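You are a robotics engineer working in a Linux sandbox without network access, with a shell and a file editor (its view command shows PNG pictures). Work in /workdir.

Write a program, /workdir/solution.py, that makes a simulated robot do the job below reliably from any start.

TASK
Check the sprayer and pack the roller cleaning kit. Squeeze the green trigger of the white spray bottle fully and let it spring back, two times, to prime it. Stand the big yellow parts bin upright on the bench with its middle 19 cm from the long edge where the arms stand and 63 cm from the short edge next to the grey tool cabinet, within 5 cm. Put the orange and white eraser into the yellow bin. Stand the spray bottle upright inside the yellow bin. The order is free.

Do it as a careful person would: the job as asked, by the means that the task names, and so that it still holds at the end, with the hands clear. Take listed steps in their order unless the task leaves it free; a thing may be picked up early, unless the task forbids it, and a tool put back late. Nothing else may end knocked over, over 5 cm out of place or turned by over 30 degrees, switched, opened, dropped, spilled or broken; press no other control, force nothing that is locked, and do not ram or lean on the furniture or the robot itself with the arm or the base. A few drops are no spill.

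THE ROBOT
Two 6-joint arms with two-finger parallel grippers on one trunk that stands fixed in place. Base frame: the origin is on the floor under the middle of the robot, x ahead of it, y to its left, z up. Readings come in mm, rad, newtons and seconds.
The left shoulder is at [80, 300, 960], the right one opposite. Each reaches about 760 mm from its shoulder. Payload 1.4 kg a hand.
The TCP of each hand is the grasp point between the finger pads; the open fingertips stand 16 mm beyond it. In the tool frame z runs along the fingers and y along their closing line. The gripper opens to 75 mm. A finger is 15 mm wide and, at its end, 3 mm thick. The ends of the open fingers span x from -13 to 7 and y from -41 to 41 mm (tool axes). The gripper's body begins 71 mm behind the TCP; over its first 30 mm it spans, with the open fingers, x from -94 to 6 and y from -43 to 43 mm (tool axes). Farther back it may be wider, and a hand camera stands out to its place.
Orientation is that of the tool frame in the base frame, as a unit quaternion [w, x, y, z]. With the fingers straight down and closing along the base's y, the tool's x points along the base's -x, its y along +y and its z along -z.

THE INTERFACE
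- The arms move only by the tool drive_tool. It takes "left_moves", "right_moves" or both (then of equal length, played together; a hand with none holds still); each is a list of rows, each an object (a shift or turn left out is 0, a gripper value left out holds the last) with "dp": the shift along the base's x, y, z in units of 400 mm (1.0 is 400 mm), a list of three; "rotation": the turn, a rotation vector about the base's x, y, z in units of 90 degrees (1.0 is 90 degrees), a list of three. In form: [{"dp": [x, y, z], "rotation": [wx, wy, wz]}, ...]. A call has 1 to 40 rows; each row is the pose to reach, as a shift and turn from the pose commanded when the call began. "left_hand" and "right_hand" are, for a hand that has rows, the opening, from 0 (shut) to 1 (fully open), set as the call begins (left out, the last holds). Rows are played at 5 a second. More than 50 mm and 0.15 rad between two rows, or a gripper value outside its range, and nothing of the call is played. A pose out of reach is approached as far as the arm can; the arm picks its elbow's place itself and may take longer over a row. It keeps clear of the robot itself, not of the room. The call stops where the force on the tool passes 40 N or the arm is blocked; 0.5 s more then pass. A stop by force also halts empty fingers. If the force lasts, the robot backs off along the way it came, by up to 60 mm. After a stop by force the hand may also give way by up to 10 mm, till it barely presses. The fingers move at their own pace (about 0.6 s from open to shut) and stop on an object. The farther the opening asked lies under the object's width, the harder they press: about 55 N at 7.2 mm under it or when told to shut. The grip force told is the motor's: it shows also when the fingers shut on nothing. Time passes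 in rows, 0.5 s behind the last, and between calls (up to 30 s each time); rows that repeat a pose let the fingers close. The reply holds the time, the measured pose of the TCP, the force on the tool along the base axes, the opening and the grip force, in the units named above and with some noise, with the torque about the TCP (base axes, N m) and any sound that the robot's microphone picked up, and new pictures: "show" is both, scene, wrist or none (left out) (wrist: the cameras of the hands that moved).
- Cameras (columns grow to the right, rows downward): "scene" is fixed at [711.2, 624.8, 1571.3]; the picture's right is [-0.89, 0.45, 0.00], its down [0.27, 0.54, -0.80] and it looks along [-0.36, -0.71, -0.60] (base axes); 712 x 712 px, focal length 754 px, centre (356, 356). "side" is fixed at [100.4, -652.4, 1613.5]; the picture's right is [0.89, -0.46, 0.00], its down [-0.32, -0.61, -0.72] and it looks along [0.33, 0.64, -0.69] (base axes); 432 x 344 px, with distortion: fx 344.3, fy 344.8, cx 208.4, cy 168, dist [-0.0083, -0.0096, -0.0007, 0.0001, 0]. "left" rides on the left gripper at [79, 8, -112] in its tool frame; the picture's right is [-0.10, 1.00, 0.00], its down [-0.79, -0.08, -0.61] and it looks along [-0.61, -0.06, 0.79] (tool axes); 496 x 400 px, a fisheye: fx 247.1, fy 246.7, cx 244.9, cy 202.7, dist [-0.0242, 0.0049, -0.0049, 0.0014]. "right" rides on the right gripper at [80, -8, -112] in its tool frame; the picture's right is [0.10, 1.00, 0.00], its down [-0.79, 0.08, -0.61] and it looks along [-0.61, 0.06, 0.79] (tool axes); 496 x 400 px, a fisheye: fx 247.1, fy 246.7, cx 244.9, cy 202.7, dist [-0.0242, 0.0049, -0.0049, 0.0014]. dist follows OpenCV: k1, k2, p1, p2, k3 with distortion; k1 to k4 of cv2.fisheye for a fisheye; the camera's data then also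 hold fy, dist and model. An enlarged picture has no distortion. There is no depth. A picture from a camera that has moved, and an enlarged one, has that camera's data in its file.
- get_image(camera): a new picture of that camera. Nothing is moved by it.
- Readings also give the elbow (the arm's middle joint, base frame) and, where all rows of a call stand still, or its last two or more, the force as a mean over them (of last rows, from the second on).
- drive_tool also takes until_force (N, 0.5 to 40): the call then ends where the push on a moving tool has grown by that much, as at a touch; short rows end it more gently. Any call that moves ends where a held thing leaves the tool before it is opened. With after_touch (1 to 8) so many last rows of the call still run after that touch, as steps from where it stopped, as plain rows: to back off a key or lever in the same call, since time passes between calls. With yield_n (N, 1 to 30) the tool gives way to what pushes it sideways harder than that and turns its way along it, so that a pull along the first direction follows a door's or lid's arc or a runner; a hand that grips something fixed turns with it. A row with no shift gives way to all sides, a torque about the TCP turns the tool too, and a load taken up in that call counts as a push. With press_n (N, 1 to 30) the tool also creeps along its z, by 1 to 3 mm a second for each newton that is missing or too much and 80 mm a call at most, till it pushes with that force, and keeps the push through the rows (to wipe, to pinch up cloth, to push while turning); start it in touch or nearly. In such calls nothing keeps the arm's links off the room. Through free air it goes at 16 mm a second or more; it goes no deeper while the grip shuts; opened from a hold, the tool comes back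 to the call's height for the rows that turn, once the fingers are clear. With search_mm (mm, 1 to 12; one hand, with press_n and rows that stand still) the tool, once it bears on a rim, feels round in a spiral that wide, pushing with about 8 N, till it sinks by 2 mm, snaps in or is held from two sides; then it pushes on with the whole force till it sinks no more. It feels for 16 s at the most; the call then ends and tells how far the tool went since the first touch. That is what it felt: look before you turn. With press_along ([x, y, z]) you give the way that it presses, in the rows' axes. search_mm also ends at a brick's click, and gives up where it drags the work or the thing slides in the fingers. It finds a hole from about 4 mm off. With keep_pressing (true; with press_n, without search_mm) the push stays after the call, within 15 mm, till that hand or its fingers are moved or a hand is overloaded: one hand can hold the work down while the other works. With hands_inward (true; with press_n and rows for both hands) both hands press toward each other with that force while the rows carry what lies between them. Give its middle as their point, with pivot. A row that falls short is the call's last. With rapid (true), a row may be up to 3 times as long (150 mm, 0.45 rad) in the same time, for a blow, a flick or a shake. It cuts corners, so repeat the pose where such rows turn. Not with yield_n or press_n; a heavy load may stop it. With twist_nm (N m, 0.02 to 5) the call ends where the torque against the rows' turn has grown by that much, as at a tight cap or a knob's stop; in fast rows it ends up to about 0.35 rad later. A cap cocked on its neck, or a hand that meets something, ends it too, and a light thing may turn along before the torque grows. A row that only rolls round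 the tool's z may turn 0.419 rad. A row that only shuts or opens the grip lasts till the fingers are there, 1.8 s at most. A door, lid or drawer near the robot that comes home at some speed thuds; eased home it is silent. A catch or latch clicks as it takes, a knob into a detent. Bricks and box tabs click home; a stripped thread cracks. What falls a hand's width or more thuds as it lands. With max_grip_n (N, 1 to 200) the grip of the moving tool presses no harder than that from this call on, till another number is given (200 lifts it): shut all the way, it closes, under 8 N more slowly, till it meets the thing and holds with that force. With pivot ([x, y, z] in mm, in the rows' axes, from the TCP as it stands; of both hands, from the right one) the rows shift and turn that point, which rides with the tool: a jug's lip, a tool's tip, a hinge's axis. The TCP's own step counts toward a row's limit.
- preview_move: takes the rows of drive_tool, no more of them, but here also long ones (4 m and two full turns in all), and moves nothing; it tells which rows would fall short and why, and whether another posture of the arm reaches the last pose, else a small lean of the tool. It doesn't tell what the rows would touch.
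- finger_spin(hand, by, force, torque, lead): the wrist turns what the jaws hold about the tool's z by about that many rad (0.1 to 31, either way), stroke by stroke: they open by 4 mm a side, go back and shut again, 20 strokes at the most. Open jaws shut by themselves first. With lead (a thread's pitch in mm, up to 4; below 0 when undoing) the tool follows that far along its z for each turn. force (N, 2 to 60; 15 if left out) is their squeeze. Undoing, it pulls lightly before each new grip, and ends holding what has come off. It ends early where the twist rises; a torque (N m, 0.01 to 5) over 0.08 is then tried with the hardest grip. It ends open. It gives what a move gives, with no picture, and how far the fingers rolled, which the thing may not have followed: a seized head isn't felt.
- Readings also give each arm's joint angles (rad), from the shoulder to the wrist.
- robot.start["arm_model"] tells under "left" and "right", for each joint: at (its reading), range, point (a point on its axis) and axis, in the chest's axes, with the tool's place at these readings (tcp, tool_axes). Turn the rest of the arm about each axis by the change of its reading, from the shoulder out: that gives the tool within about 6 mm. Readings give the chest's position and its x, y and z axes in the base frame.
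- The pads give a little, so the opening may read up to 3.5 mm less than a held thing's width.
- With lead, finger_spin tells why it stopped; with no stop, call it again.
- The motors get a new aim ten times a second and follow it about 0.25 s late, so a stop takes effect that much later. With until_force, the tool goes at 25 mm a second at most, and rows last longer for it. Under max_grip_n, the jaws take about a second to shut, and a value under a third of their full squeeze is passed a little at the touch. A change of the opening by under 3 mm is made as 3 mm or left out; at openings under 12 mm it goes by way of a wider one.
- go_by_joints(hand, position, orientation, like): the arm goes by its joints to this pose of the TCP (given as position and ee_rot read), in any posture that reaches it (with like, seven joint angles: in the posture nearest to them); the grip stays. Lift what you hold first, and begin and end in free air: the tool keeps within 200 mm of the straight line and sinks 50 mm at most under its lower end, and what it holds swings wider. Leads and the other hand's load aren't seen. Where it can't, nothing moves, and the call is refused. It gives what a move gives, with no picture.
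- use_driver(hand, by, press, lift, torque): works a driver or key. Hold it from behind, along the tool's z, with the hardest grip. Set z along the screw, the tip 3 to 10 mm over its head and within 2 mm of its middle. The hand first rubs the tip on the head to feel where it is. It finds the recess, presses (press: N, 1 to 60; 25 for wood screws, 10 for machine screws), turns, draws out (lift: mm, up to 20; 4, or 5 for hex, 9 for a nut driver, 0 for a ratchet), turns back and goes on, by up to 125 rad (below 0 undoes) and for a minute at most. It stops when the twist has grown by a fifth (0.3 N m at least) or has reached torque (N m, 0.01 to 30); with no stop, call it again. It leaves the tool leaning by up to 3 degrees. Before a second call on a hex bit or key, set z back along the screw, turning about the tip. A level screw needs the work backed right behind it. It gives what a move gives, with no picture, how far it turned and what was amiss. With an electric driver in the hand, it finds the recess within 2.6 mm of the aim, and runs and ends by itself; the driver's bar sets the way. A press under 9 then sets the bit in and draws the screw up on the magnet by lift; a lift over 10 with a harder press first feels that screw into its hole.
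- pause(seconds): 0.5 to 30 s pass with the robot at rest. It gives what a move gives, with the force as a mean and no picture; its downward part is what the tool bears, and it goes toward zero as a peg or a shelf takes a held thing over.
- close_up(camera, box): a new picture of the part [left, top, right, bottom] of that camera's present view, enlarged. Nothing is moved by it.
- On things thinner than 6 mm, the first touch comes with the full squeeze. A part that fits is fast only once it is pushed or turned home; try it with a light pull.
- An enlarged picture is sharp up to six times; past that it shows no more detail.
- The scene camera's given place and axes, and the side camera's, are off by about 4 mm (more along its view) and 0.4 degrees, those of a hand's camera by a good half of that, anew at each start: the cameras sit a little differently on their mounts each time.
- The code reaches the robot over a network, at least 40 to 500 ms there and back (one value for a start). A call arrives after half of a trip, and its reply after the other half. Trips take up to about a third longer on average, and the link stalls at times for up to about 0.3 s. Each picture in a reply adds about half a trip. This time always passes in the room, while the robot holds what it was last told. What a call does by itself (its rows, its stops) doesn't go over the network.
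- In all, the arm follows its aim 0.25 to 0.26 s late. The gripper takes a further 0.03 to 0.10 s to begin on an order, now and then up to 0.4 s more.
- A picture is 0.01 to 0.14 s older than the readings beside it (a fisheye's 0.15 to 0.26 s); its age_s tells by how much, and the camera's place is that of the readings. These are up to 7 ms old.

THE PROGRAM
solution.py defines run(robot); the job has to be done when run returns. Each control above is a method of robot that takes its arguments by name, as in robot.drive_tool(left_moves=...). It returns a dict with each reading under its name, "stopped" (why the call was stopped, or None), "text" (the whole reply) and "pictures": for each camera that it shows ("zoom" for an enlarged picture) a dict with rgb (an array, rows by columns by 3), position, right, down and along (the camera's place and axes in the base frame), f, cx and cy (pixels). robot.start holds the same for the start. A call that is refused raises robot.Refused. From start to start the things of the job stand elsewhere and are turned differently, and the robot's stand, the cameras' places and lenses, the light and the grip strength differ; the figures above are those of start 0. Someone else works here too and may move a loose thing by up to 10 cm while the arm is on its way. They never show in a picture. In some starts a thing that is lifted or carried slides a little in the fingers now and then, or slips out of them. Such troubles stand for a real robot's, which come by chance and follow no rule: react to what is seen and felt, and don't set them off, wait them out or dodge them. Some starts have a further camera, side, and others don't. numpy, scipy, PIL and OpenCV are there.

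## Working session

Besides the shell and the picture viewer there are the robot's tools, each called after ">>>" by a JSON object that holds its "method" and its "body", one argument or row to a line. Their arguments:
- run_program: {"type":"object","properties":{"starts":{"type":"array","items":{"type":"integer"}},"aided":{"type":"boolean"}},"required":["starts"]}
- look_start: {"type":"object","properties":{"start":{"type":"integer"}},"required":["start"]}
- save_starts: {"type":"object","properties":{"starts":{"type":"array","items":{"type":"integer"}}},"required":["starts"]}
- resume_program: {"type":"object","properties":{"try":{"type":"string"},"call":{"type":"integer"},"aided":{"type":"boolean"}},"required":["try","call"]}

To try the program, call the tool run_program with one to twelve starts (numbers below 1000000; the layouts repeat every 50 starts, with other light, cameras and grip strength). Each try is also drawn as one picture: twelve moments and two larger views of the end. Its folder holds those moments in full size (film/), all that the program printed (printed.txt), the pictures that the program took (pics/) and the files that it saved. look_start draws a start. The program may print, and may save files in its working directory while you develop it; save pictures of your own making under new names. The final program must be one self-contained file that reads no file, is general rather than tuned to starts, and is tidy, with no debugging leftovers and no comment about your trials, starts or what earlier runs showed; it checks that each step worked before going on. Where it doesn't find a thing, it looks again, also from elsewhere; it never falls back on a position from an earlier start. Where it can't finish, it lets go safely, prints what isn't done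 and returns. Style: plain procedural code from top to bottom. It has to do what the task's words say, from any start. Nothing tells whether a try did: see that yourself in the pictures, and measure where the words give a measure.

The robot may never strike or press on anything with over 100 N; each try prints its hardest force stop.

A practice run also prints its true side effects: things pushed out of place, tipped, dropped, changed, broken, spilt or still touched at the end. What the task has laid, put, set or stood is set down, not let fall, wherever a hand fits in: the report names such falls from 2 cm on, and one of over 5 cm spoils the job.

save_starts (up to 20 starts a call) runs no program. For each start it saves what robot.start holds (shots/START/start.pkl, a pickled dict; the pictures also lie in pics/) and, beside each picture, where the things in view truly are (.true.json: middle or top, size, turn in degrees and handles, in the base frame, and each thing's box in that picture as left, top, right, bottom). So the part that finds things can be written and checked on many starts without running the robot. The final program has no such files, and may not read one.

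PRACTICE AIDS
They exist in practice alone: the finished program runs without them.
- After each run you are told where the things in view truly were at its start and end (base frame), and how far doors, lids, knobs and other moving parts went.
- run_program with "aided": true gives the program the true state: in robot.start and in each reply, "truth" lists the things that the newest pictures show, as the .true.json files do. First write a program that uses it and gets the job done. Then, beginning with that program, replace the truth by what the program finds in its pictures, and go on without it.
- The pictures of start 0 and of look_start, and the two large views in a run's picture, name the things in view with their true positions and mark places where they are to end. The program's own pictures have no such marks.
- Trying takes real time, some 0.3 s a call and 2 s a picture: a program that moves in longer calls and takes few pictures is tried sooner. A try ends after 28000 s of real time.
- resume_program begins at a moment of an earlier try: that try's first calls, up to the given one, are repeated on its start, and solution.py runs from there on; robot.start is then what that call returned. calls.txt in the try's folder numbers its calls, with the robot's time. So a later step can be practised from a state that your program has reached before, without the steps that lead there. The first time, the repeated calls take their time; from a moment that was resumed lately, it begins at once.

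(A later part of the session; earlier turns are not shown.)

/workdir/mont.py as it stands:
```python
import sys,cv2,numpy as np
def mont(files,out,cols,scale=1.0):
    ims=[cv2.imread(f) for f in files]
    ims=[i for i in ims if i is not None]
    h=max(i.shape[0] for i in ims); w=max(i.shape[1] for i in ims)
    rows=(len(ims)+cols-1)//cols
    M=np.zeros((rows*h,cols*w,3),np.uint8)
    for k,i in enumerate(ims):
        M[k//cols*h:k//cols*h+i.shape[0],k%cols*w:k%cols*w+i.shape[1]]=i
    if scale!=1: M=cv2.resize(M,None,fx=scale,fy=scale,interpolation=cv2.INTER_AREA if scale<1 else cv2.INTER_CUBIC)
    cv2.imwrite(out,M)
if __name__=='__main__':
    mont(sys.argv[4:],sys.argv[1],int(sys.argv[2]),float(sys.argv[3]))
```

>>> {"method": "run_program", "body": {
  "starts": [0,1,6,7,8,14],
  "aided": true
}}

```text
start 0: the program ran to its end; ended at 1 s after 4 calls; force stops 0; side effects: none; picture: runs/003_start0/film.png
truly, at the start (base frame, mm): cleaner spray trigger middle [546.0, 296.0, 1085.0], turned to -0.0 degrees (shut 0.0, open 20.0); parts bin middle [471.0, -230.0, 922.0], turned 2.0 degrees; workbench front strip top [460.0, 150.0, 860.0], turned -90.0 degrees; eraser middle [449.0, 255.0, 866.0], turned -153.0 degrees; cleaner spray middle [555.0, 260.0, 995.0], turned -75.0 degrees; yellow disc left tip middle [630.0, -434.0, 861.0], turned to -0.0 degrees (shut 0.0, open 50.0); yellow disc left wing middle [626.0, -459.0, 861.0], turned to -0.0 degrees (shut 0.0, open 50.0); yellow disc right tip middle [655.0, -425.0, 861.0], turned to -0.0 degrees (shut 0.0, open 50.0); small hex key middle [641.0, -231.0, 861.0], turned -75.0 degrees; light test card middle [635.0, 480.0, 860.0], its own corners [[608.0, 523.0, 860.0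], [614.0, 433.0, 860.0], [662.0, 437.0, 860.0], [656.0, 527.0, 860.0]], 100% lying open; yellow scoring disc middle [657.0, -470.0, 861.0], turned 110.0 degrees; yellow disc right wing middle [674.0, -441.0, 861.0], turned to -0.0 degrees (shut 0.0, open 50.0); blue disc right wing middle [645.0, -201.0, 861.0], turned to -0.0 degrees (shut 0.0, open 50.0); tommy bar middle [695.0, -320.0, 863.0], turned 8.0 degrees; blue disc right tip middle [669.0, -210.0, 861.0], turned to -0.0 degrees (shut 0.0, open 50.0); blue scoring disc middle [651.0, -168.0, 861.0], turned -50.0 degrees
truly, at the end (base frame, mm): cleaner spray trigger middle [546.0, 296.0, 1085.0], turned to -0.0 degrees (shut 0.0, open 20.0); parts bin middle [471.0, -230.0, 922.0], turned 2.0 degrees; workbench front strip top [460.0, 150.0, 860.0], turned -90.0 degrees; eraser middle [449.0, 255.0, 866.0], turned -153.0 degrees; cleaner spray middle [555.0, 260.0, 995.0], turned -75.0 degrees; yellow disc left tip middle [630.0, -434.0, 861.0], turned to -0.0 degrees (shut 0.0, open 50.0); yellow disc left wing middle [626.0, -459.0, 861.0], turned to -0.0 degrees (shut 0.0, open 50.0); yellow disc right tip middle [655.0, -425.0, 861.0], turned to -0.0 degrees (shut 0.0, open 50.0); small hex key middle [641.0, -231.0, 861.0], turned -75.0 degrees; light test card middle [635.0, 480.0, 860.0], its own corners [[608.0, 523.0, 860.0], [614.0, 433.0, 860.0], [662.0, 437.0, 860.0], [656.0, 527.0, 860.0]], 100% lying open; yellow scoring disc middle [657.0, -470.0, 861.0], turned 110.0 degrees; yellow disc right wing middle [674.0, -441.0, 861.0], turned to -0.0 degrees (shut 0.0, open 50.0); blue disc right wing middle [645.0, -201.0, 861.0], turned to -0.0 degrees (shut 0.0, open 50.0); tommy bar middle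 [695.0, -320.0, 863.0], turned 8.0 degrees; blue disc right tip middle [669.0, -210.0, 861.0], turned to -0.0 degrees (shut 0.0, open 50.0); blue scoring disc middle [651.0, -168.0, 861.0], turned -50.0 degrees
truly, parts that move: cleaner spray trigger turns from 0 (shut) to 20 (open) degrees: -0 at the start, -0 to -0 on the way, -0 at the end; yellow disc left tip turns from 0 (shut) to 50 (open) degrees: -0 at the start, -0 to -0 on the way, -0 at the end; yellow disc left wing turns from 0 (shut) to 50 (open) degrees: -0 at the start, -0 to -0 on the way, -0 at the end; yellow disc right tip turns from 0 (shut) to 50 (open) degrees: -0 at the start, -0 to -0 on the way, -0 at the end; yellow disc right wing turns from 0 (shut) to 50 (open) degrees: -0 at the start, -0 to -0 on the way, -0 at the end; blue disc right wing turns from 0 (shut) to 50 (open) degrees: -0 at the start, -0 to -0 on the way, -0 at the end; blue disc right tip turns from 0 (shut) to 50 (open) degrees: -0 at the start, -0 to -0 on the way, -0 at the end
[{'name': 'cleaner spray trigger', 'centre': [546.0, 296.0, 1085.0], 'handles': [[544.0, 302.0, 1080.0]], 'moves': 'turns', 'axis': [-0.97, -0.26, 0.0], 'pivot': [547.0, 292.0, 1108.0], 'now': -0.0, 'shut_open': [0.0, 20.0]}, {'name': 'parts bin', 'centre': [471.0, -230.0, 922.0], 'size': [150.0, 235.0, 125.0], 'yaw': 2.0, 'tilt': 0, 'foot_top_z': [860.0, 985.0], 'handles': [[475.0, -344.0, 925.0]]}]
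scene head 185 None {'position': array([ 711.2,  624.8, 1571.3]), 'right': array([-0.893,  0.45 ,  0.   ]), 'down': array([ 0.2711,  0.538 , -0.7982]), 'along': array([-0.3592, -0.7128, -0.6024]), 'f': 2886.8, 'cx': 474.7, 'cy': -352.2, 'age_s': 0.049, 'rgb': (712, 712, 3)} ['stopped', 'text', '3.83 times; it has an f, cx and cy of its own', 'truth', 'pictures'] 3.83 times; it has an f, cx and cy of its own
refused 789 is not a number from 0 to 712
scene bin 235 None {'position': array([ 711.2,  624.8, 1571.3]), 'right': array([-0.893,  0.45 ,  0.   ]), 'down': array([ 0.2711,  0.538 , -0.7982]), 'along': array([-0.3592, -0.7128, -0.6024]), 'f': 2275.2, 'cx': 715.0, 'cy': 371.1, 'age_s': 0.072, 'rgb': (712, 712, 3)} ['stopped', 'text', '3.02 times; it has an f, cx and cy of its own', 'truth', 'pictures'] 3.02 times; it has an f, cx and cy of its own
side head 46 None {'position': array([ 100.4, -652.4, 1613.5]), 'right': array([ 0.8875, -0.4608,  0.    ]), 'down': array([-0.3181, -0.6127, -0.7235]), 'along': array([ 0.3334,  0.6421, -0.6903]), 'f': 2514.2, 'cx': 258.9, 'cy': 904.6, 'age_s': 0.038, 'rgb': (343, 432, 3)} ['stopped', 'text', '7.30 times; it has an f, cx and cy of its own', 'truth', 'pictures'] 7.30 times; it has an f, cx and cy of its own

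start 1: the program ran to its end; ended at 1 s after 4 calls; force stops 0; side effects: none; picture: runs/003_start1/film.png
truly, at the start (base frame, mm): cleaner spray trigger middle [674.0, 269.0, 1085.0], turned to -0.0 degrees (shut 0.0, open 20.0); parts bin middle [530.0, -270.0, 922.0], turned -90.0 degrees; workbench front strip top [510.0, 150.0, 860.0], turned -90.0 degrees; eraser middle [505.0, 219.0, 866.0], turned 156.0 degrees; cleaner spray middle [638.0, 279.0, 995.0], turned 163.0 degrees; light test card middle [685.0, 480.0, 860.0], its own corners [[658.0, 523.0, 860.0], [664.0, 433.0, 860.0], [712.0, 437.0, 860.0], [706.0, 527.0, 860.0]], 100% lying open; small hex key middle [691.0, -231.0, 861.0], turned -75.0 degrees; yellow disc left tip middle [680.0, -434.0, 861.0], turned to -0.0 degrees (shut 0.0, open 50.0); yellow disc left wing middle [676.0, -459.0, 861.0], turned to -0.0 degrees (shut 0.0, open 50.0); blue disc right wing middle [695.0, -201.0, 861.0], turned to -0.0 degrees (shut 0.0, open 50.0); medium test card middle [685.0, 590.0, 860.0], its own corners [[666.0, 637.0, 860.0], [656.0, 548.0, 860.0], [704.0, 543.0, 860.0], [714.0, 632.0, 860.0]], 100% lying open; blue scoring disc middle [701.0, -168.0, 861.0], turned -50.0 degrees; yellow disc right tip middle [705.0, -425.0, 861.0], turned to -0.0 degrees (shut 0.0, open 50.0); blue disc right tip middle [719.0, -210.0, 861.0], turned to -0.0 degrees (shut 0.0, open 50.0); yellow scoring disc middle [707.0, -470.0, 861.0], turned 110.0 degrees; tommy bar middle [745.0, -320.0, 863.0], turned 8.0 degrees
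truly, at the end (base frame, mm): cleaner spray trigger middle [674.0, 269.0, 1085.0], turned to -0.0 degrees (shut 0.0, open 20.0); parts bin middle [530.0, -270.0, 922.0], turned -90.0 degrees; workbench front strip top [510.0, 150.0, 860.0], turned -90.0 degrees; eraser middle [505.0, 219.0, 866.0], turned 156.0 degrees; cleaner spray middle [638.0, 279.0, 995.0], turned 163.0 degrees; light test card middle [685.0, 480.0, 860.0], its own corners [[658.0, 523.0, 860.0], [664.0, 433.0, 860.0], [712.0, 437.0, 860.0], [706.0, 527.0, 860.0]], 100% lying open; small hex key middle [691.0, -231.0, 861.0], turned -75.0 degrees; yellow disc left tip middle [680.0, -434.0, 861.0], turned to -0.0 degrees (shut 0.0, open 50.0); yellow disc left wing middle [676.0, -459.0, 861.0], turned to -0.0 degrees (shut 0.0, open 50.0); blue disc right wing middle [695.0, -201.0, 861.0], turned to -0.0 degrees (shut 0.0, open 50.0); medium test card middle [685.0, 590.0, 860.0], its own corners [[666.0, 637.0, 860.0], [656.0, 548.0, 860.0], [704.0, 543.0, 860.0], [714.0, 632.0, 860.0]], 100% lying open; blue scoring disc middle [701.0, -168.0, 861.0], turned -50.0 degrees; yellow disc right tip middle [705.0, -425.0, 861.0], turned to -0.0 degrees (shut 0.0, open 50.0); blue disc right tip middle [719.0, -210.0, 861.0], turned to -0.0 degrees (shut 0.0, open 50.0); yellow scoring disc middle [707.0, -470.0, 861.0], turned 110.0 degrees; tommy bar middle [745.0, -320.0, 863.0], turned 8.0 degrees
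truly, parts that move: cleaner spray trigger turns from 0 (shut) to 20 (open) degrees: -0 at the start, -0 to -0 on the way, -0 at the end; yellow disc left tip turns from 0 (shut) to 50 (open) degrees: -0 at the start, -0 to -0 on the way, -0 at the end; yellow disc left wing turns from 0 (shut) to 50 (open) degrees: -0 at the start, -0 to -0 on the way, -0 at the end; blue disc right wing turns from 0 (shut) to 50 (open) degrees: -0 at the start, -0 to -0 on the way, -0 at the end; yellow disc right tip turns from 0 (shut) to 50 (open) degrees: -0 at the start, -0 to -0 on the way, -0 at the end; blue disc right tip turns from 0 (shut) to 50 (open) degrees: -0 at the start, -0 to -0 on the way, -0 at the end
[{'name': 'cleaner spray trigger', 'centre': [674.0, 269.0, 1085.0], 'handles': [[680.0, 267.0, 1080.0]], 'moves': 'turns', 'axis': [0.28, 0.96, 0.0], 'pivot': [670.0, 270.0, 1108.0], 'now': -0.0, 'shut_open': [0.0, 20.0]}, {'name': 'parts bin', 'centre': [530.0, -270.0, 922.0], 'size': [150.0, 235.0, 125.0], 'yaw': -90.0, 'tilt': 0, 'foot_top_z': [860.0, 985.0], 'handles': [[416.0, -270.0, 925.0]]}]
scene head 99 None {'position': array([  250. , -1012. ,  1700.7]), 'right': array([ 0.97  , -0.2431,  0.    ]), 'down': array([-0.129 , -0.5147, -0.8476]), 'along': array([ 0.2061,  0.8222, -0.5307]), 'f': 6964.1, 'cx': 64.1, 'cy': 1274.5, 'age_s': 0.037, 'rgb': (712, 712, 3)} ['stopped', 'text', '7.12 times; it has an f, cx and cy of its own', 'truth', 'pictures'] 7.12 times; it has an f, cx and cy of its own
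scene bottle 206 None {'position': array([  250. , -1012. ,  1700.7]), 'right': array([ 0.97  , -0.2431,  0.    ]), 'down': array([-0.129 , -0.5147, -0.8476]), 'along': array([ 0.2061,  0.8222, -0.5307]), 'f': 3364.3, 'cx': 218.4, 'cy': 615.7, 'age_s': 0.067, 'rgb': (712, 712, 3)} ['stopped', 'text', '3.44 times; it has an f, cx and cy of its own', 'truth', 'pictures'] 3.44 times; it has an f, cx and cy of its own
refused 728 is not a number from 0 to 712
side head 29 None {'position': array([   78.2, -1766.4,  2160.3]), 'right': array([ 0.9742, -0.2257,  0.    ]), 'down': array([-0.1213, -0.5238, -0.8432]), 'along': array([ 0.1903,  0.8214, -0.5376]), 'f': 5539.8, 'cx': 25.2, 'cy': 721.3, 'age_s': 0.064, 'rgb': (343, 432, 3)} ['stopped', 'text', '11.84 times; it has an f, cx and cy of its own', 'truth', 'pictures'] 11.84 times; it has an f, cx and cy of its own

start 6: the program ran to its end; ended at 0 s after 4 calls; force stops 0; side effects: none; picture: runs/003_start6/film.png
truly, at the start (base frame, mm): cleaner spray trigger middle [484.0, 316.0, 1085.0], turned to -0.0 degrees (shut 0.0, open 20.0); parts bin middle [532.0, -217.0, 922.0], turned 89.0 degrees; workbench front strip top [510.0, 150.0, 860.0], turned -90.0 degrees; eraser middle [541.0, 91.0, 866.0], turned -29.0 degrees; cleaner spray middle [473.0, 281.0, 995.0], turned -108.0 degrees; small hex key middle [691.0, -231.0, 861.0], turned -75.0 degrees; blue disc right wing middle [695.0, -201.0, 861.0], turned to -0.0 degrees (shut 0.0, open 50.0); blue scoring disc middle [701.0, -168.0, 861.0], turned -50.0 degrees; light test card middle [685.0, 480.0, 860.0], its own corners [[658.0, 523.0, 860.0], [664.0, 433.0, 860.0], [712.0, 437.0, 860.0], [706.0, 527.0, 860.0]], 100%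 lying open; blue disc right tip middle [719.0, -210.0, 861.0], turned to -0.0 degrees (shut 0.0, open 50.0); tommy bar middle [745.0, -320.0, 863.0], turned 8.0 degrees; blue disc left tip middle [739.0, -194.0, 861.0], turned to -0.0 degrees (shut 0.0, open 50.0); blue disc left wing middle [735.0, -169.0, 861.0], turned to -0.0 degrees (shut 0.0, open 50.0)
truly, at the end (base frame, mm): cleaner spray trigger middle [484.0, 316.0, 1085.0], turned to -0.0 degrees (shut 0.0, open 20.0); parts bin middle [532.0, -217.0, 922.0], turned 89.0 degrees; workbench front strip top [510.0, 150.0, 860.0], turned -90.0 degrees; eraser middle [541.0, 91.0, 866.0], turned -29.0 degrees; cleaner spray middle [473.0, 281.0, 995.0], turned -108.0 degrees; small hex key middle [691.0, -231.0, 861.0], turned -75.0 degrees; blue disc right wing middle [695.0, -201.0, 861.0], turned to -0.0 degrees (shut 0.0, open 50.0); blue scoring disc middle [701.0, -168.0, 861.0], turned -50.0 degrees; light test card middle [685.0, 480.0, 860.0], its own corners [[658.0, 523.0, 860.0], [664.0, 433.0, 860.0], [712.0, 437.0, 860.0], [706.0, 527.0, 860.0]], 100% lying open; blue disc right tip middle [719.0, -210.0, 861.0], turned to -0.0 degrees (shut 0.0, open 50.0); tommy bar middle [745.0, -320.0, 863.0], turned 8.0 degrees; blue disc left tip middle [739.0, -194.0, 861.0], turned to -0.0 degrees (shut 0.0, open 50.0); blue disc left wing middle [735.0, -169.0, 861.0], turned to -0.0 degrees (shut 0.0, open 50.0)
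truly, parts that move: cleaner spray trigger turns from 0 (shut) to 20 (open) degrees: -0 at the start, -0 to -0 on the way, -0 at the end; blue disc right wing turns from 0 (shut) to 50 (open) degrees: -0 at the start, -0 to -0 on the way, -0 at the end; blue disc right tip turns from 0 (shut) to 50 (open) degrees: -0 at the start, -0 to -0 on the way, -0 at the end; blue disc left tip turns from 0 (shut) to 50 (open) degrees: -0 at the start, -0 to -0 on the way, -0 at the end; blue disc left wing turns from 0 (shut) to 50 (open) degrees: -0 at the start, -0 to -0 on the way, -0 at the end
[{'name': 'cleaner spray trigger', 'centre': [484.0, 316.0, 1085.0], 'handles': [[486.0, 323.0, 1080.0]], 'moves': 'turns', 'axis': [-0.95, 0.31, 0.0], 'pivot': [483.0, 312.0, 1108.0], 'now': -0.0, 'shut_open': [0.0, 20.0]}, {'name': 'parts bin', 'centre': [532.0, -217.0, 922.0], 'size': [150.0, 235.0, 125.0], 'yaw': 89.0, 'tilt': 0, 'foot_top_z': [860.0, 985.0], 'handles': [[646.0, -218.0, 925.0]]}]
scene head 128 None {'position': array([1160.5,  -19.7, 1538.5]), 'right': array([0.0316, 0.9995, 0.    ]), 'down': array([ 0.5437, -0.0172, -0.8391]), 'along': array([-0.8387,  0.0265, -0.544 ]), 'f': 3955.1, 'cx': -967.9, 'cy': 350.4, 'age_s': 0.028, 'rgb': (712, 712, 3)} ['stopped', 'text', '5.56 times; it has an f, cx and cy of its own', 'truth', 'pictures'] 5.56 times; it has an f, cx and cy of its own
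scene bottle 258 None {'position': array([1160.5,  -19.7, 1538.5]), 'right': array([0.0316, 0.9995, 0.    ]), 'down': array([ 0.5437, -0.0172, -0.8391]), 'along': array([-0.8387,  0.0265, -0.544 ]), 'f': 1954.6, 'cx': -261.2, 'cy': 185.6, 'age_s': 0.032, 'rgb': (712, 712, 3)} ['stopped', 'text', '2.75 times; it has an f, cx and cy of its own', 'truth', 'pictures'] 2.75 times; it has an f, cx and cy of its own
scene bin 281 None {'position': array([1160.5,  -19.7, 1538.5]), 'right': array([0.0316, 0.9995, 0.    ]), 'down': array([ 0.5437, -0.0172, -0.8391]), 'along': array([-0.8387,  0.0265, -0.544 ]), 'f': 1795.2, 'cx': 813.0, 'cy': -17.7, 'age_s': 0.045, 'rgb': (712, 712, 3)} ['stopped', 'text', '2.52 times; it has an f, cx and cy of its own', 'truth', 'pictures'] 2.52 times; it has an f, cx and cy of its own
side head 52 None {'position': array([1122.6, -747.5, 1709.7]), 'right': array([0.7074, 0.7068, 0.    ]), 'down': array([ 0.4065, -0.4069, -0.8181]), 'along': array([-0.5782,  0.5787, -0.5751]), 'f': 3029.6, 'cx': -390.6, 'cy': 562.8, 'age_s': 0.026, 'rgb': (343, 432, 3)} ['stopped', 'text', '6.48 times; it has an f, cx and cy of its own', 'truth', 'pictures'] 6.48 times; it has an f, cx and cy of its own

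start 7: the program ran to its end; ended at 0 s after 4 calls; force stops 0; side effects: none; picture: runs/003_start7/film.png
truly, at the start (base frame, mm): cleaner spray trigger middle [491.0, 239.0, 1085.0], turned to -0.0 degrees (shut 0.0, open 20.0); parts bin middle [530.0, -270.0, 922.0], turned -90.0 degrees; workbench front strip top [510.0, 150.0, 860.0], turned -90.0 degrees; eraser middle [481.0, 117.0, 866.0], turned -13.0 degrees; cleaner spray middle [525.0, 254.0, 995.0], turned 24.0 degrees; small hex key middle [691.0, -231.0, 861.0], turned -75.0 degrees; yellow disc left tip middle [680.0, -434.0, 861.0], turned to -0.0 degrees (shut 0.0, open 50.0); blue disc right wing middle [695.0, -201.0, 861.0], turned to -0.0 degrees (shut 0.0, open 50.0); yellow disc left wing middle [676.0, -459.0, 861.0], turned to -0.0 degrees (shut 0.0, open 50.0); blue scoring disc middle [701.0, -168.0, 861.0], turned -50.0 degrees; yellow disc right tip middle [705.0, -425.0, 861.0], turned to -0.0 degrees (shut 0.0, open 50.0); light test card middle [685.0, 480.0, 860.0], its own corners [[658.0, 523.0, 860.0], [664.0, 433.0, 860.0], [712.0, 437.0, 860.0], [706.0, 527.0, 860.0]], 100% lying open; blue disc right tip middle [719.0, -210.0, 861.0], turned to -0.0 degrees (shut 0.0, open 50.0); yellow scoring disc middle [707.0, -470.0, 861.0], turned 110.0 degrees; tommy bar middle [745.0, -320.0, 863.0], turned 8.0 degrees; yellow disc right wing middle [724.0, -441.0, 861.0], turned to -0.0 degrees (shut 0.0, open 50.0)
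truly, at the end (base frame, mm): cleaner spray trigger middle [491.0, 239.0, 1085.0], turned to -0.0 degrees (shut 0.0, open 20.0); parts bin middle [530.0, -270.0, 922.0], turned -90.0 degrees; workbench front strip top [510.0, 150.0, 860.0], turned -90.0 degrees; eraser middle [481.0, 117.0, 866.0], turned -13.0 degrees; cleaner spray middle [525.0, 254.0, 995.0], turned 24.0 degrees; small hex key middle [691.0, -231.0, 861.0], turned -75.0 degrees; yellow disc left tip middle [680.0, -434.0, 861.0], turned to -0.0 degrees (shut 0.0, open 50.0); blue disc right wing middle [695.0, -201.0, 861.0], turned to -0.0 degrees (shut 0.0, open 50.0); yellow disc left wing middle [676.0, -459.0, 861.0], turned to -0.0 degrees (shut 0.0, open 50.0); blue scoring disc middle [701.0, -168.0, 861.0], turned -50.0 degrees; yellow disc right tip middle [705.0, -425.0, 861.0], turned to -0.0 degrees (shut 0.0, open 50.0); light test card middle [685.0, 480.0, 860.0], its own corners [[658.0, 523.0, 860.0], [664.0, 433.0, 860.0], [712.0, 437.0, 860.0], [706.0, 527.0, 860.0]], 100% lying open; blue disc right tip middle [719.0, -210.0, 861.0], turned to -0.0 degrees (shut 0.0, open 50.0); yellow scoring disc middle [707.0, -470.0, 861.0], turned 110.0 degrees; tommy bar middle [745.0, -320.0, 863.0], turned 8.0 degrees; yellow disc right wing middle [724.0, -441.0, 861.0], turned to -0.0 degrees (shut 0.0, open 50.0)
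truly, parts that move: cleaner spray trigger turns from 0 (shut) to 20 (open) degrees: -0 at the start, -0 to -0 on the way, -0 at the end; yellow disc left tip turns from 0 (shut) to 50 (open) degrees: -0 at the start, -0 to -0 on the way, -0 at the end; blue disc right wing turns from 0 (shut) to 50 (open) degrees: -0 at the start, -0 to -0 on the way, -0 at the end; yellow disc left wing turns from 0 (shut) to 50 (open) degrees: -0 at the start, -0 to -0 on the way, -0 at the end; yellow disc right tip turns from 0 (shut) to 50 (open) degrees: -0 at the start, -0 to -0 on the way, -0 at the end; blue disc right tip turns from 0 (shut) to 50 (open) degrees: -0 at the start, -0 to -0 on the way, -0 at the end; yellow disc right wing turns from 0 (shut) to 50 (open) degrees: -0 at the start, -0 to -0 on the way, -0 at the end
[{'name': 'cleaner spray trigger', 'centre': [491.0, 239.0, 1085.0], 'handles': [[485.0, 237.0, 1080.0]], 'moves': 'turns', 'axis': [0.4, -0.92, 0.0], 'pivot': [495.0, 241.0, 1108.0], 'now': -0.0, 'shut_open': [0.0, 20.0]}, {'name': 'parts bin', 'centre': [530.0, -270.0, 922.0], 'size': [150.0, 235.0, 125.0], 'yaw': -90.0, 'tilt': 0, 'foot_top_z': [860.0, 985.0], 'handles': [[416.0, -270.0, 925.0]]}]
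scene head 107 None {'position': array([ 843.2, -952.4, 1737.3]), 'right': array([0.8985, 0.4389, 0.    ]), 'down': array([ 0.2625, -0.5374, -0.8014]), 'along': array([-0.3518,  0.7201, -0.5981]), 'f': 6508.5, 'cx': -798.5, 'cy': 1350.8, 'age_s': 0.11, 'rgb': (712, 712, 3)} ['stopped', 'text', '6.65 times; it has an f, cx and cy of its own', 'truth', 'pictures'] 6.65 times; it has an f, cx and cy of its own
scene bottle 219 None {'position': array([ 843.2, -952.4, 1737.3]), 'right': array([0.8985, 0.4389, 0.    ]), 'down': array([ 0.2625, -0.5374, -0.8014]), 'along': array([-0.3518,  0.7201, -0.5981]), 'f': 3165.5, 'cx': -184.5, 'cy': 661.8, 'age_s': 0.1, 'rgb': (712, 712, 3)} ['stopped', 'text', '3.24 times; it has an f, cx and cy of its own', 'truth', 'pictures'] 3.24 times; it has an f, cx and cy of its own
scene bin 305 None {'position': array([ 843.2, -952.4, 1737.3]), 'right': array([0.8985, 0.4389, 0.    ]), 'down': array([ 0.2625, -0.5374, -0.8014]), 'along': array([-0.3518,  0.7201, -0.5981]), 'f': 2275.8, 'cx': 319.9, 'cy': -69.8, 'age_s': 0.123, 'rgb': (712, 712, 3)} ['stopped', 'text', '2.33 times; it has an f, cx and cy of its own', 'truth', 'pictures'] 2.33 times; it has an f, cx and cy of its own
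side head 30 None {'position': array([ 1145.2, -1648.8,  2220.8]), 'right': array([0.9104, 0.4136, 0.    ]), 'down': array([ 0.2332, -0.5132, -0.826 ]), 'along': array([-0.3417,  0.752 , -0.5637]), 'f': 5356.2, 'cx': -300.6, 'cy': 605.5, 'age_s': 0.096, 'rgb': (343, 432, 3)} ['stopped', 'text', '11.45 times; it has an f, cx and cy of its own', 'truth', 'pictures'] 11.45 times; it has an f, cx and cy of its own

start 8: the program ran to its end; ended at 2 s after 4 calls; force stops 0; side effects: none; picture: runs/003_start8/film.png
truly, at the start (base frame, mm): cleaner spray trigger middle [556.0, 248.0, 1085.0], turned to -0.0 degrees (shut 0.0, open 20.0); parts bin middle [511.0, -257.0, 922.0], turned -89.0 degrees; workbench front strip top [510.0, 150.0, 860.0], turned -90.0 degrees; eraser middle [437.0, 190.0, 866.0], turned -143.0 degrees; cleaner spray middle [543.0, 283.0, 995.0], turned 111.0 degrees; yellow disc left wing middle [676.0, -459.0, 861.0], turned to -0.0 degrees (shut 0.0, open 50.0); yellow disc left tip middle [680.0, -434.0, 861.0], turned to -0.0 degrees (shut 0.0, open 50.0); yellow disc right tip middle [705.0, -425.0, 861.0], turned to -0.0 degrees (shut 0.0, open 50.0); yellow scoring disc middle [707.0, -470.0, 861.0], turned 110.0 degrees; yellow disc right wing middle [724.0, -441.0, 861.0], turned to -0.0 degrees (shut 0.0, open 50.0); small hex key middle [691.0, -231.0, 861.0], turned -75.0 degrees; tommy bar middle [745.0, -320.0, 863.0], turned 8.0 degrees; blue disc right wing middle [695.0, -201.0, 861.0], turned to -0.0 degrees (shut 0.0, open 50.0); blue disc right tip middle [719.0, -210.0, 861.0], turned to -0.0 degrees (shut 0.0, open 50.0); blue scoring disc middle [701.0, -168.0, 861.0], turned -50.0 degrees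; blue disc left tip middle [739.0, -194.0, 861.0], turned to -0.0 degrees (shut 0.0, open 50.0)
truly, at the end (base frame, mm): cleaner spray trigger middle [556.0, 248.0, 1085.0], turned to -0.0 degrees (shut 0.0, open 20.0); parts bin middle [511.0, -257.0, 922.0], turned -89.0 degrees; workbench front strip top [510.0, 150.0, 860.0], turned -90.0 degrees; eraser middle [437.0, 190.0, 866.0], turned -143.0 degrees; cleaner spray middle [543.0, 283.0, 995.0], turned 111.0 degrees; yellow disc left wing middle [676.0, -459.0, 861.0], turned to -0.0 degrees (shut 0.0, open 50.0); yellow disc left tip middle [680.0, -434.0, 861.0], turned to -0.0 degrees (shut 0.0, open 50.0); yellow disc right tip middle [705.0, -425.0, 861.0], turned to -0.0 degrees (shut 0.0, open 50.0); yellow scoring disc middle [707.0, -470.0, 861.0], turned 110.0 degrees; yellow disc right wing middle [724.0, -441.0, 861.0], turned to -0.0 degrees (shut 0.0, open 50.0); small hex key middle [691.0, -231.0, 861.0], turned -75.0 degrees; tommy bar middle [745.0, -320.0, 863.0], turned 8.0 degrees; blue disc right wing middle [695.0, -201.0, 861.0], turned to -0.0 degrees (shut 0.0, open 50.0); blue disc right tip middle [719.0, -210.0, 861.0], turned to -0.0 degrees (shut 0.0, open 50.0); blue scoring disc middle [701.0, -168.0, 861.0], turned -50.0 degrees; blue disc left tip middle [739.0, -194.0, 861.0], turned to -0.0 degrees (shut 0.0, open 50.0)
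truly, parts that move: cleaner spray trigger turns from 0 (shut) to 20 (open) degrees: -0 at the start, -0 to -0 on the way, -0 at the end; yellow disc left wing turns from 0 (shut) to 50 (open) degrees: -0 at the start, -0 to -0 on the way, -0 at the end; yellow disc left tip turns from 0 (shut) to 50 (open) degrees: -0 at the start, -0 to -0 on the way, -0 at the end; yellow disc right tip turns from 0 (shut) to 50 (open) degrees: -0 at the start, -0 to -0 on the way, -0 at the end; yellow disc right wing turns from 0 (shut) to 50 (open) degrees: -0 at the start, -0 to -0 on the way, -0 at the end; blue disc right wing turns from 0 (shut) to 50 (open) degrees: -0 at the start, -0 to -0 on the way, -0 at the end; blue disc right tip turns from 0 (shut) to 50 (open) degrees: -0 at the start, -0 to -0 on the way, -0 at the end; blue disc left tip turns from 0 (shut) to 50 (open) degrees: -0 at the start, -0 to -0 on the way, -0 at the end
[{'name': 'cleaner spray trigger', 'centre': [556.0, 248.0, 1085.0], 'handles': [[558.0, 242.0, 1080.0]], 'moves': 'turns', 'axis': [0.93, 0.36, 0.0], 'pivot': [555.0, 252.0, 1108.0], 'now': -0.0, 'shut_open': [0.0, 20.0]}, {'name': 'parts bin', 'centre': [511.0, -257.0, 922.0], 'size': [150.0, 235.0, 125.0], 'yaw': -89.0, 'tilt': 0, 'foot_top_z': [860.0, 985.0], 'handles': [[397.0, -260.0, 925.0]]}]
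scene head 115 None {'position': array([ 899.1, -398.5, 1720.4]), 'right': array([0.6007, 0.7995, 0.    ]), 'down': array([ 0.6284, -0.4722, -0.6182]), 'along': array([-0.4942,  0.3713, -0.786 ]), 'f': 4406.2, 'cx': -1209.2, 'cy': 1086.4, 'age_s': 0.093, 'rgb': (712, 712, 3)} ['stopped', 'text', '6.14 times; it has an f, cx and cy of its own', 'truth', 'pictures'] 6.14 times; it has an f, cx and cy of its own
scene bottle 229 None {'position': array([ 899.1, -398.5, 1720.4]), 'right': array([0.6007, 0.7995, 0.    ]), 'down': array([ 0.6284, -0.4722, -0.6182]), 'along': array([-0.4942,  0.3713, -0.786 ]), 'f': 2222.3, 'cx': -377.7, 'cy': 572.7, 'age_s': 0.098, 'rgb': (712, 712, 3)} ['stopped', 'text', '3.10 times; it has an f, cx and cy of its own', 'truth', 'pictures'] 3.10 times; it has an f, cx and cy of its own
scene bin 279 None {'position': array([ 899.1, -398.5, 1720.4]), 'right': array([0.6007, 0.7995, 0.    ]), 'down': array([ 0.6284, -0.4722, -0.6182]), 'along': array([-0.4942,  0.3713, -0.786 ]), 'f': 1825.4, 'cx': 607.7, 'cy': -25.4, 'age_s': 0.07, 'rgb': (712, 712, 3)} ['stopped', 'text', '2.54 times; it has an f, cx and cy of its own', 'truth', 'pictures'] 2.54 times; it has an f, cx and cy of its own
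side head 45 None {'position': array([ 257.3, -624.4, 1720.4]), 'right': array([ 0.9531, -0.3026,  0.    ]), 'down': array([-0.2355, -0.7417, -0.6281]), 'along': array([ 0.1901,  0.5986, -0.7782]), 'f': 2513.4, 'cx': 222.6, 'cy': 960.2, 'age_s': 0.076, 'rgb': (343, 432, 3)} ['stopped', 'text', '7.63 times; it has an f, cx and cy of its own', 'truth', 'pictures'] 7.63 times; it has an f, cx and cy of its own

start 14: the program ran to its end; ended at 2 s after 4 calls; force stops 0; side effects: none; picture: runs/003_start14/film.png
truly, at the start (base frame, mm): cleaner spray trigger middle [593.0, 95.0, 1085.0], turned to -0.0 degrees (shut 0.0, open 20.0); parts bin middle [530.0, -270.0, 922.0], turned -90.0 degrees; workbench front strip top [510.0, 150.0, 860.0], turned -90.0 degrees; eraser middle [404.0, 253.0, 866.0], turned -56.0 degrees; cleaner spray middle [624.0, 115.0, 995.0], turned 32.0 degrees; small hex key middle [691.0, -231.0, 861.0], turned -75.0 degrees; yellow disc left tip middle [680.0, -434.0, 861.0], turned to -0.0 degrees (shut 0.0, open 50.0); blue disc right wing middle [695.0, -201.0, 861.0], turned to -0.0 degrees (shut 0.0, open 50.0); yellow disc left wing middle [676.0, -459.0, 861.0], turned to -0.0 degrees (shut 0.0, open 50.0); light test card middle [685.0, 480.0, 860.0], its own corners [[658.0, 523.0, 860.0], [664.0, 433.0, 860.0], [712.0, 437.0, 860.0], [706.0, 527.0, 860.0]], 100% lying open; blue scoring disc middle [701.0, -168.0, 861.0], turned -50.0 degrees; yellow disc right tip middle [705.0, -425.0, 861.0], turned to -0.0 degrees (shut 0.0, open 50.0); blue disc right tip middle [719.0, -210.0, 861.0], turned to -0.0 degrees (shut 0.0, open 50.0); yellow scoring disc middle [707.0, -470.0, 861.0], turned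 110.0 degrees; tommy bar middle [745.0, -320.0, 863.0], turned 8.0 degrees; yellow disc right wing middle [724.0, -441.0, 861.0], turned to -0.0 degrees (shut 0.0, open 50.0)
truly, at the end (base frame, mm): cleaner spray trigger middle [593.0, 95.0, 1085.0], turned to -0.0 degrees (shut 0.0, open 20.0); parts bin middle [530.0, -270.0, 922.0], turned -90.0 degrees; workbench front strip top [510.0, 150.0, 860.0], turned -90.0 degrees; eraser middle [404.0, 253.0, 866.0], turned -56.0 degrees; cleaner spray middle [624.0, 115.0, 995.0], turned 32.0 degrees; small hex key middle [691.0, -231.0, 861.0], turned -75.0 degrees; yellow disc left tip middle [680.0, -434.0, 861.0], turned to -0.0 degrees (shut 0.0, open 50.0); blue disc right wing middle [695.0, -201.0, 861.0], turned to -0.0 degrees (shut 0.0, open 50.0); yellow disc left wing middle [676.0, -459.0, 861.0], turned to -0.0 degrees (shut 0.0, open 50.0); light test card middle [685.0, 480.0, 860.0], its own corners [[658.0, 523.0, 860.0], [664.0, 433.0, 860.0], [712.0, 437.0, 860.0], [706.0, 527.0, 860.0]], 100% lying open; blue scoring disc middle [701.0, -168.0, 861.0], turned -50.0 degrees; yellow disc right tip middle [705.0, -425.0, 861.0], turned to -0.0 degrees (shut 0.0, open 50.0); blue disc right tip middle [719.0, -210.0, 861.0], turned to -0.0 degrees (shut 0.0, open 50.0); yellow scoring disc middle [707.0, -470.0, 861.0], turned 110.0 degrees; tommy bar middle [745.0, -320.0, 863.0], turned 8.0 degrees; yellow disc right wing middle [724.0, -441.0, 861.0], turned to -0.0 degrees (shut 0.0, open 50.0)
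truly, parts that move: cleaner spray trigger turns from 0 (shut) to 20 (open) degrees: -0 at the start, -0 to -0 on the way, -0 at the end; yellow disc left tip turns from 0 (shut) to 50 (open) degrees: -0 at the start, -0 to -0 on the way, -0 at the end; blue disc right wing turns from 0 (shut) to 50 (open) degrees: -0 at the start, -0 to -0 on the way, -0 at the end; yellow disc left wing turns from 0 (shut) to 50 (open) degrees: -0 at the start, -0 to -0 on the way, -0 at the end; yellow disc right tip turns from 0 (shut) to 50 (open) degrees: -0 at the start, -0 to -0 on the way, -0 at the end; blue disc right tip turns from 0 (shut) to 50 (open) degrees: -0 at the start, -0 to -0 on the way, -0 at the end; yellow disc right wing turns from 0 (shut) to 50 (open) degrees: -0 at the start, -0 to -0 on the way, -0 at the end
[{'name': 'cleaner spray trigger', 'centre': [593.0, 95.0, 1085.0], 'handles': [[587.0, 91.0, 1080.0]], 'moves': 'turns', 'axis': [0.54, -0.84, 0.0], 'pivot': [596.0, 97.0, 1108.0], 'now': -0.0, 'shut_open': [0.0, 20.0]}, {'name': 'parts bin', 'centre': [530.0, -270.0, 922.0], 'size': [150.0, 235.0, 125.0], 'yaw': -90.0, 'tilt': 0, 'foot_top_z': [860.0, 985.0], 'handles': [[416.0, -270.0, 925.0]]}]
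scene head 147 None {'position': array([ 986.2, -518.6, 1501.1]), 'right': array([0.6373, 0.7706, 0.    ]), 'down': array([ 0.4568, -0.3778, -0.8054]), 'along': array([-0.6206,  0.5133, -0.5928]), 'f': 3779.6, 'cx': -861.1, 'cy': 687.9, 'age_s': 0.104, 'rgb': (712, 712, 3)} ['stopped', 'text', '4.81 times; it has an f, cx and cy of its own', 'truth', 'pictures'] 4.81 times; it has an f, cx and cy of its own
refused 741 is not a number from 0 to 712
scene bin 354 None {'position': array([ 986.2, -518.6, 1501.1]), 'right': array([0.6373, 0.7706, 0.    ]), 'down': array([ 0.4568, -0.3778, -0.8054]), 'along': array([-0.6206,  0.5133, -0.5928]), 'f': 1575.7, 'cx': 564.6, 'cy': 14.0, 'age_s': 0.101, 'rgb': (712, 712, 3)} ['stopped', 'text', '2.01 times; it has an f, cx and cy of its own', 'truth', 'pictures'] 2.01 times; it has an f, cx and cy of its own
side head 68 None {'position': array([1477.5,   47.2, 1668.9]), 'right': array([-0.1076,  0.9942,  0.    ]), 'down': array([ 0.4703,  0.0509, -0.881 ]), 'along': array([-0.8759, -0.0948, -0.4731]), 'f': 2324.9, 'cx': -147.5, 'cy': -94.3, 'age_s': 0.113, 'rgb': (343, 432, 3)} ['stopped', 'text', '4.97 times; it has an f, cx and cy of its own', 'truth', 'pictures'] 4.97 times; it has an f, cx and cy of its own
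```

```bash
cd /workdir; ls runs/003_start0 runs/003_start0/pics; cat runs/003_start0/calls.txt; python3 - <<'E'
import pickle,cv2,numpy as np
ims=[]
for s in [0,1,6,7,8,14]:
    d=pickle.load(open(f'runs/003_start{s}/z.pkl','rb'))
    cv2.imwrite(f'v/h{s}.png',d['scenehead']['rgb'][:,:,::-1])
    for k in ['bottle','bin']:
        if 'scene'+k in d: cv2.imwrite(f'v/{k}{s}.png',d['scene'+k]['rgb'][:,:,::-1])
E
python3 mont.py v/a.png 3 0.75 v/h{0,1,6,7,8,14}.png; python3 mont.py v/b.png 3 0.75 v/bottle{1,7,8}.png v/bin{0,6,8}.png
```

```text
runs/003_start0:
calls.txt
film
film.png
pics
printed.txt
solution.py
z.pkl

runs/003_start0/pics:
000_left.json
000_left.png
000_right.json
000_right.png
000_scene.json
000_scene.png
000_side.json
000_side.png
001_zoom.json
001_zoom.png
002_zoom.json
002_zoom.png
003_zoom.json
003_zoom.png
1 0.1 s close_up
2 0.4 s close_up
3 0.6 s close_up
```

View /workdir/v/a.png

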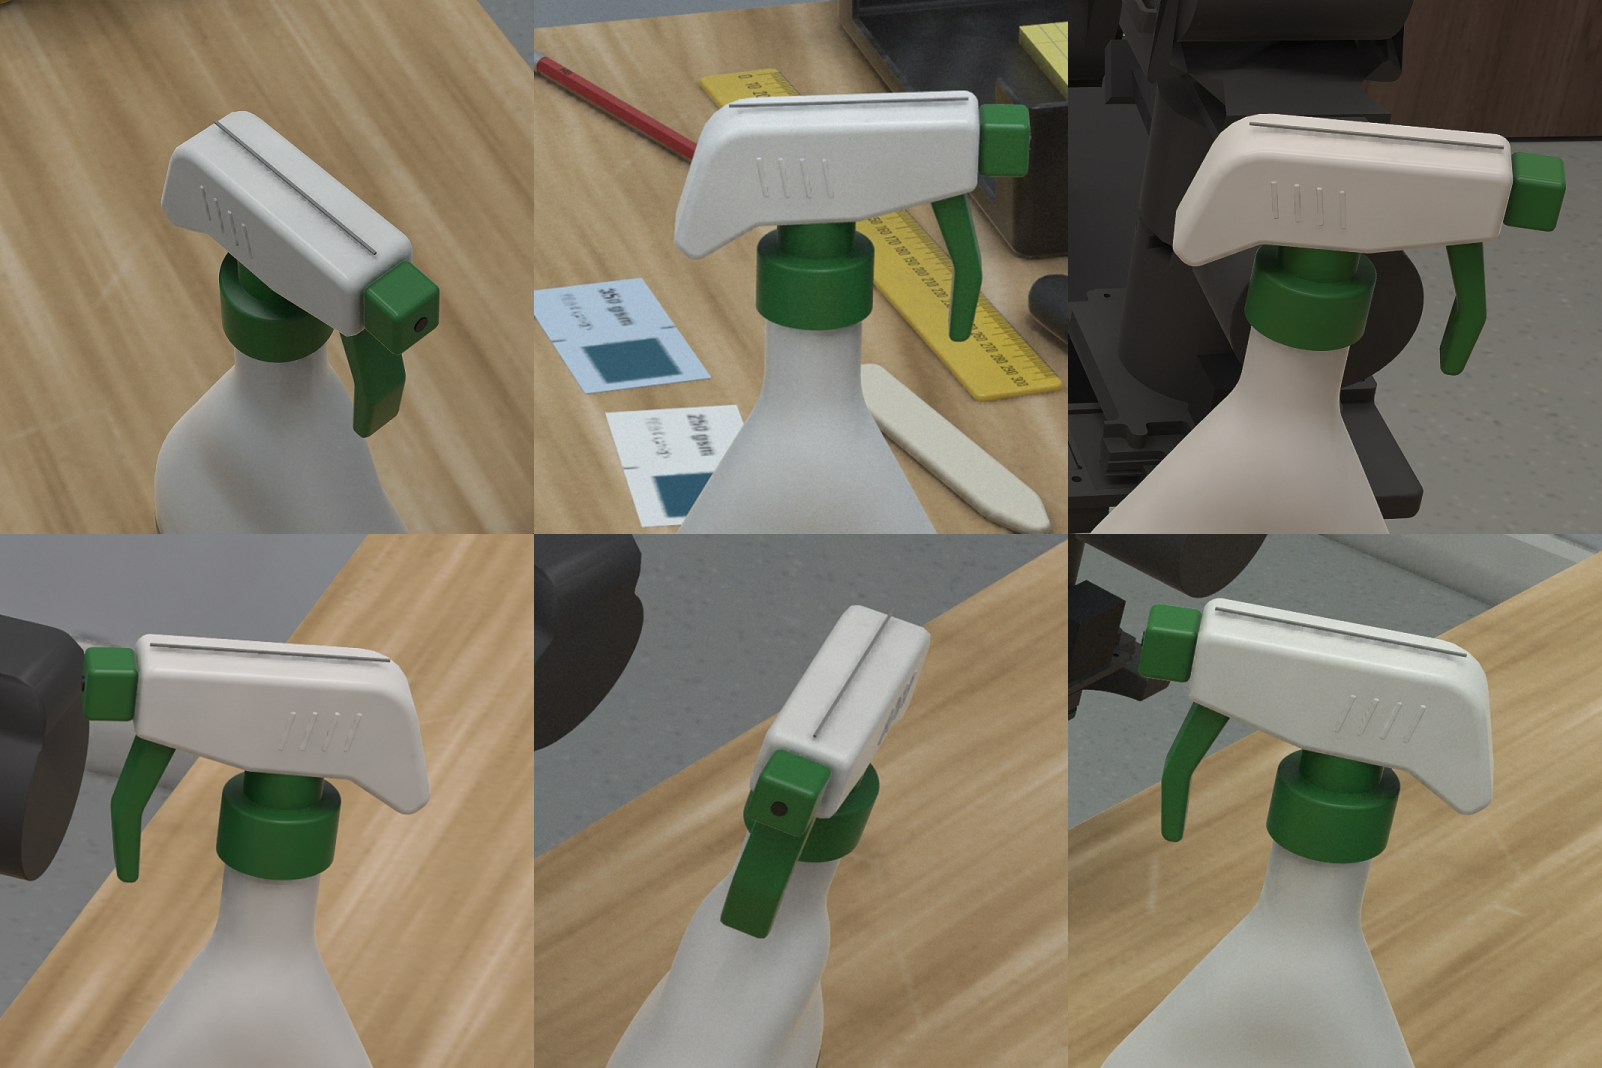

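View /workdir/v/b.png

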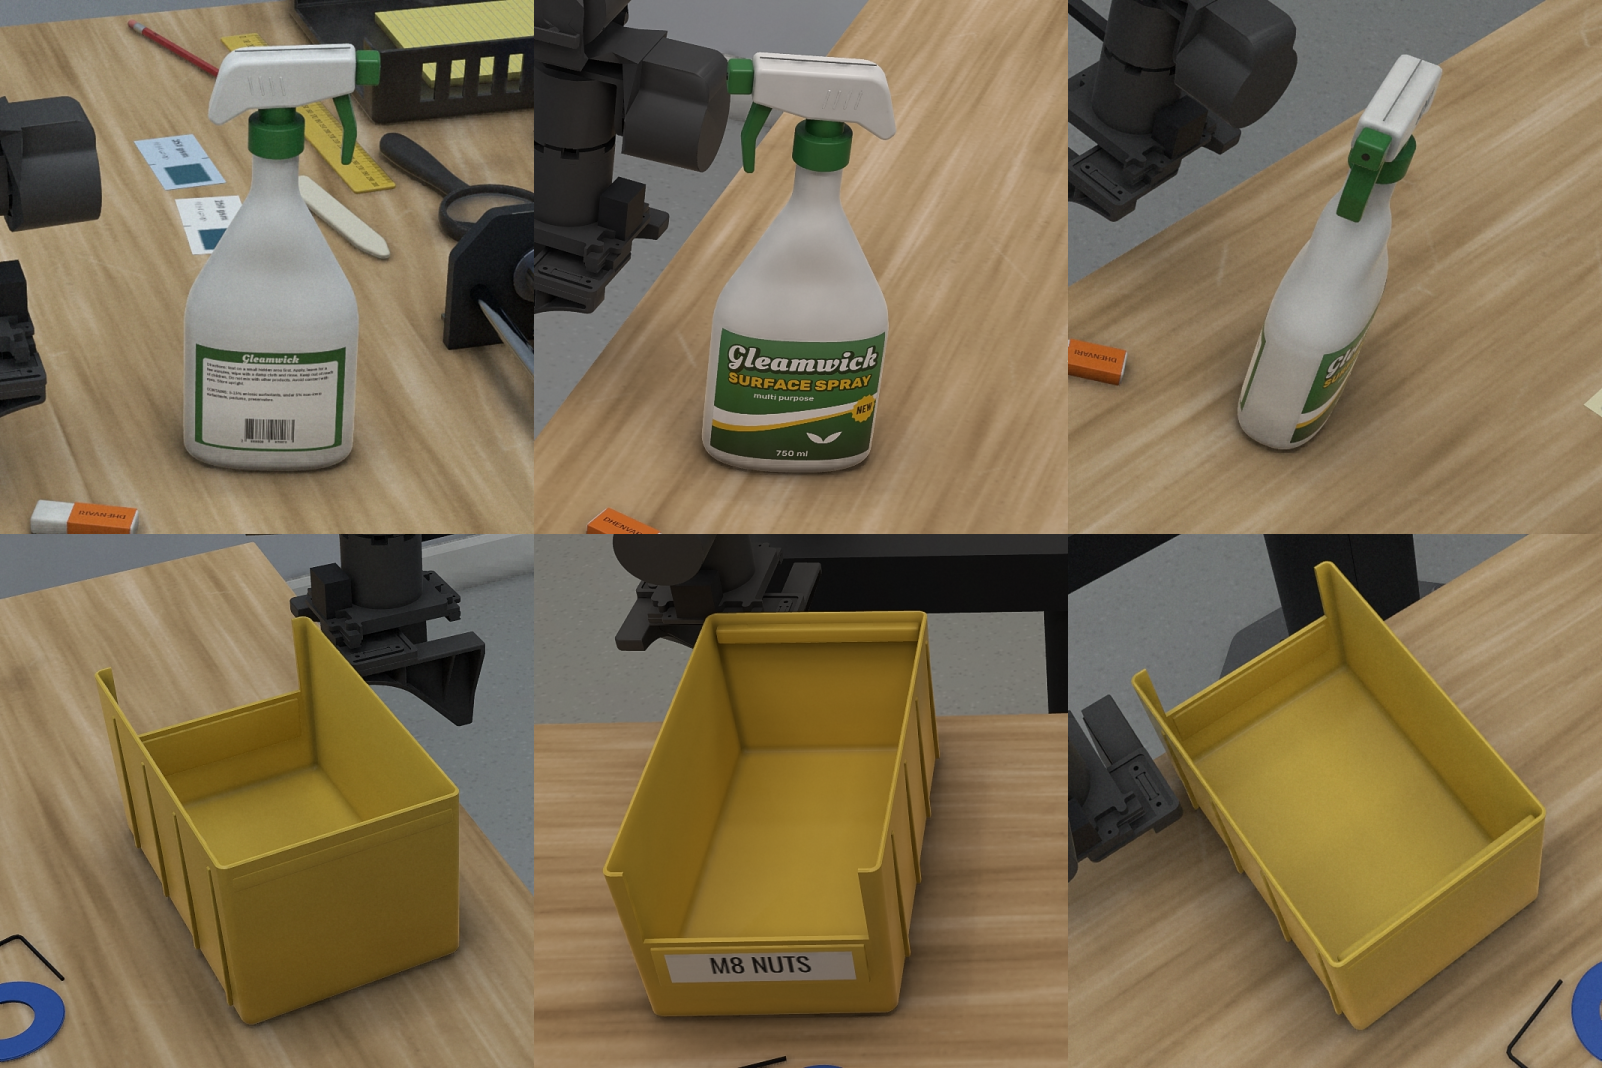

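```bash
cd /workdir; cat > rect.py <<'E'
import pickle,cv2,numpy as np
def proj(p,P):
    d=np.array(P)-p['position']
    z=d@p['along']
    return np.stack([p['cx']+p['f']*(d@p['right'])/z, p['cy']+p['f']*(d@p['down'])/z],-1)
def rect(p,o,ex,ey,xr,yr,k):
    xs=np.arange(xr[0],xr[1],1/k); ys=np.arange(yr[1],yr[0],-1/k)
    X,Y=np.meshgrid(xs,ys)
    P=o+X[...,None]*ex+Y[...,None]*ey
    u=proj(p,P).astype(np.float32)
    im=cv2.remap(p['rgb'][:,:,::-1].copy(),u[...,0],u[...,1],cv2.INTER_LINEAR)
    for x in range(int(np.ceil(xr[0]/10))*10,xr[1],10):
        c=int((x-xr[0])*k); im[:,c]=im[:,c]*0.6+np.array([0,0,100]); cv2.putText(im,str(x),(c-8,12),0,0.35,(255,255,255))
    for y in range(int(np.ceil(yr[0]/10))*10,yr[1],10):
        c=int((yr[1]-y)*k)-1; im[c]=im[c]*0.6+np.array([0,0,100]); cv2.putText(im,str(y),(0,c),0,0.35,(255,255,255))
    return im
if __name__=='__main__':
  ims=[]
  for s in [1,6,7,14]:
    d=pickle.load(open(f'runs/003_start{s}/z.pkl','rb'))
    t=d['truth']['cleaner spray']; a=np.radians(t['yaw']); o=np.array(t['centre'])*[1,1,0]+[0,0,860]
    ex=-np.array([np.cos(a),np.sin(a),0])
    print((np.array(d['truth']['cleaner spray trigger']['pivot'])-o)@ex,(np.array(d['truth']['cleaner spray trigger']['handles'][0])-o)@ex)
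    cv2.imwrite(f'v/r{s}.png',rect(d['scenehead'],o,ex,np.array([0,0,1]),(-60,70),(170,290),6))
    if 'scenebottle' in d: cv2.imwrite(f'v/rb{s}.png',rect(d['scenebottle'],o,ex,np.array([0,0,1]),(-70,70),(-30,290),3))
E
python3 rect.py; python3 mont.py v/a.png 2 1 v/r{1,6,7,14}.png; python3 mont.py v/b.png 3 1 v/rb{1,6,7}.png
```

```text
33.23309753332177 43.67326020712033
32.572921948899236 43.96159461127077
32.69394008926343 43.45634123799264
33.283893448577615 44.09584189938468
```

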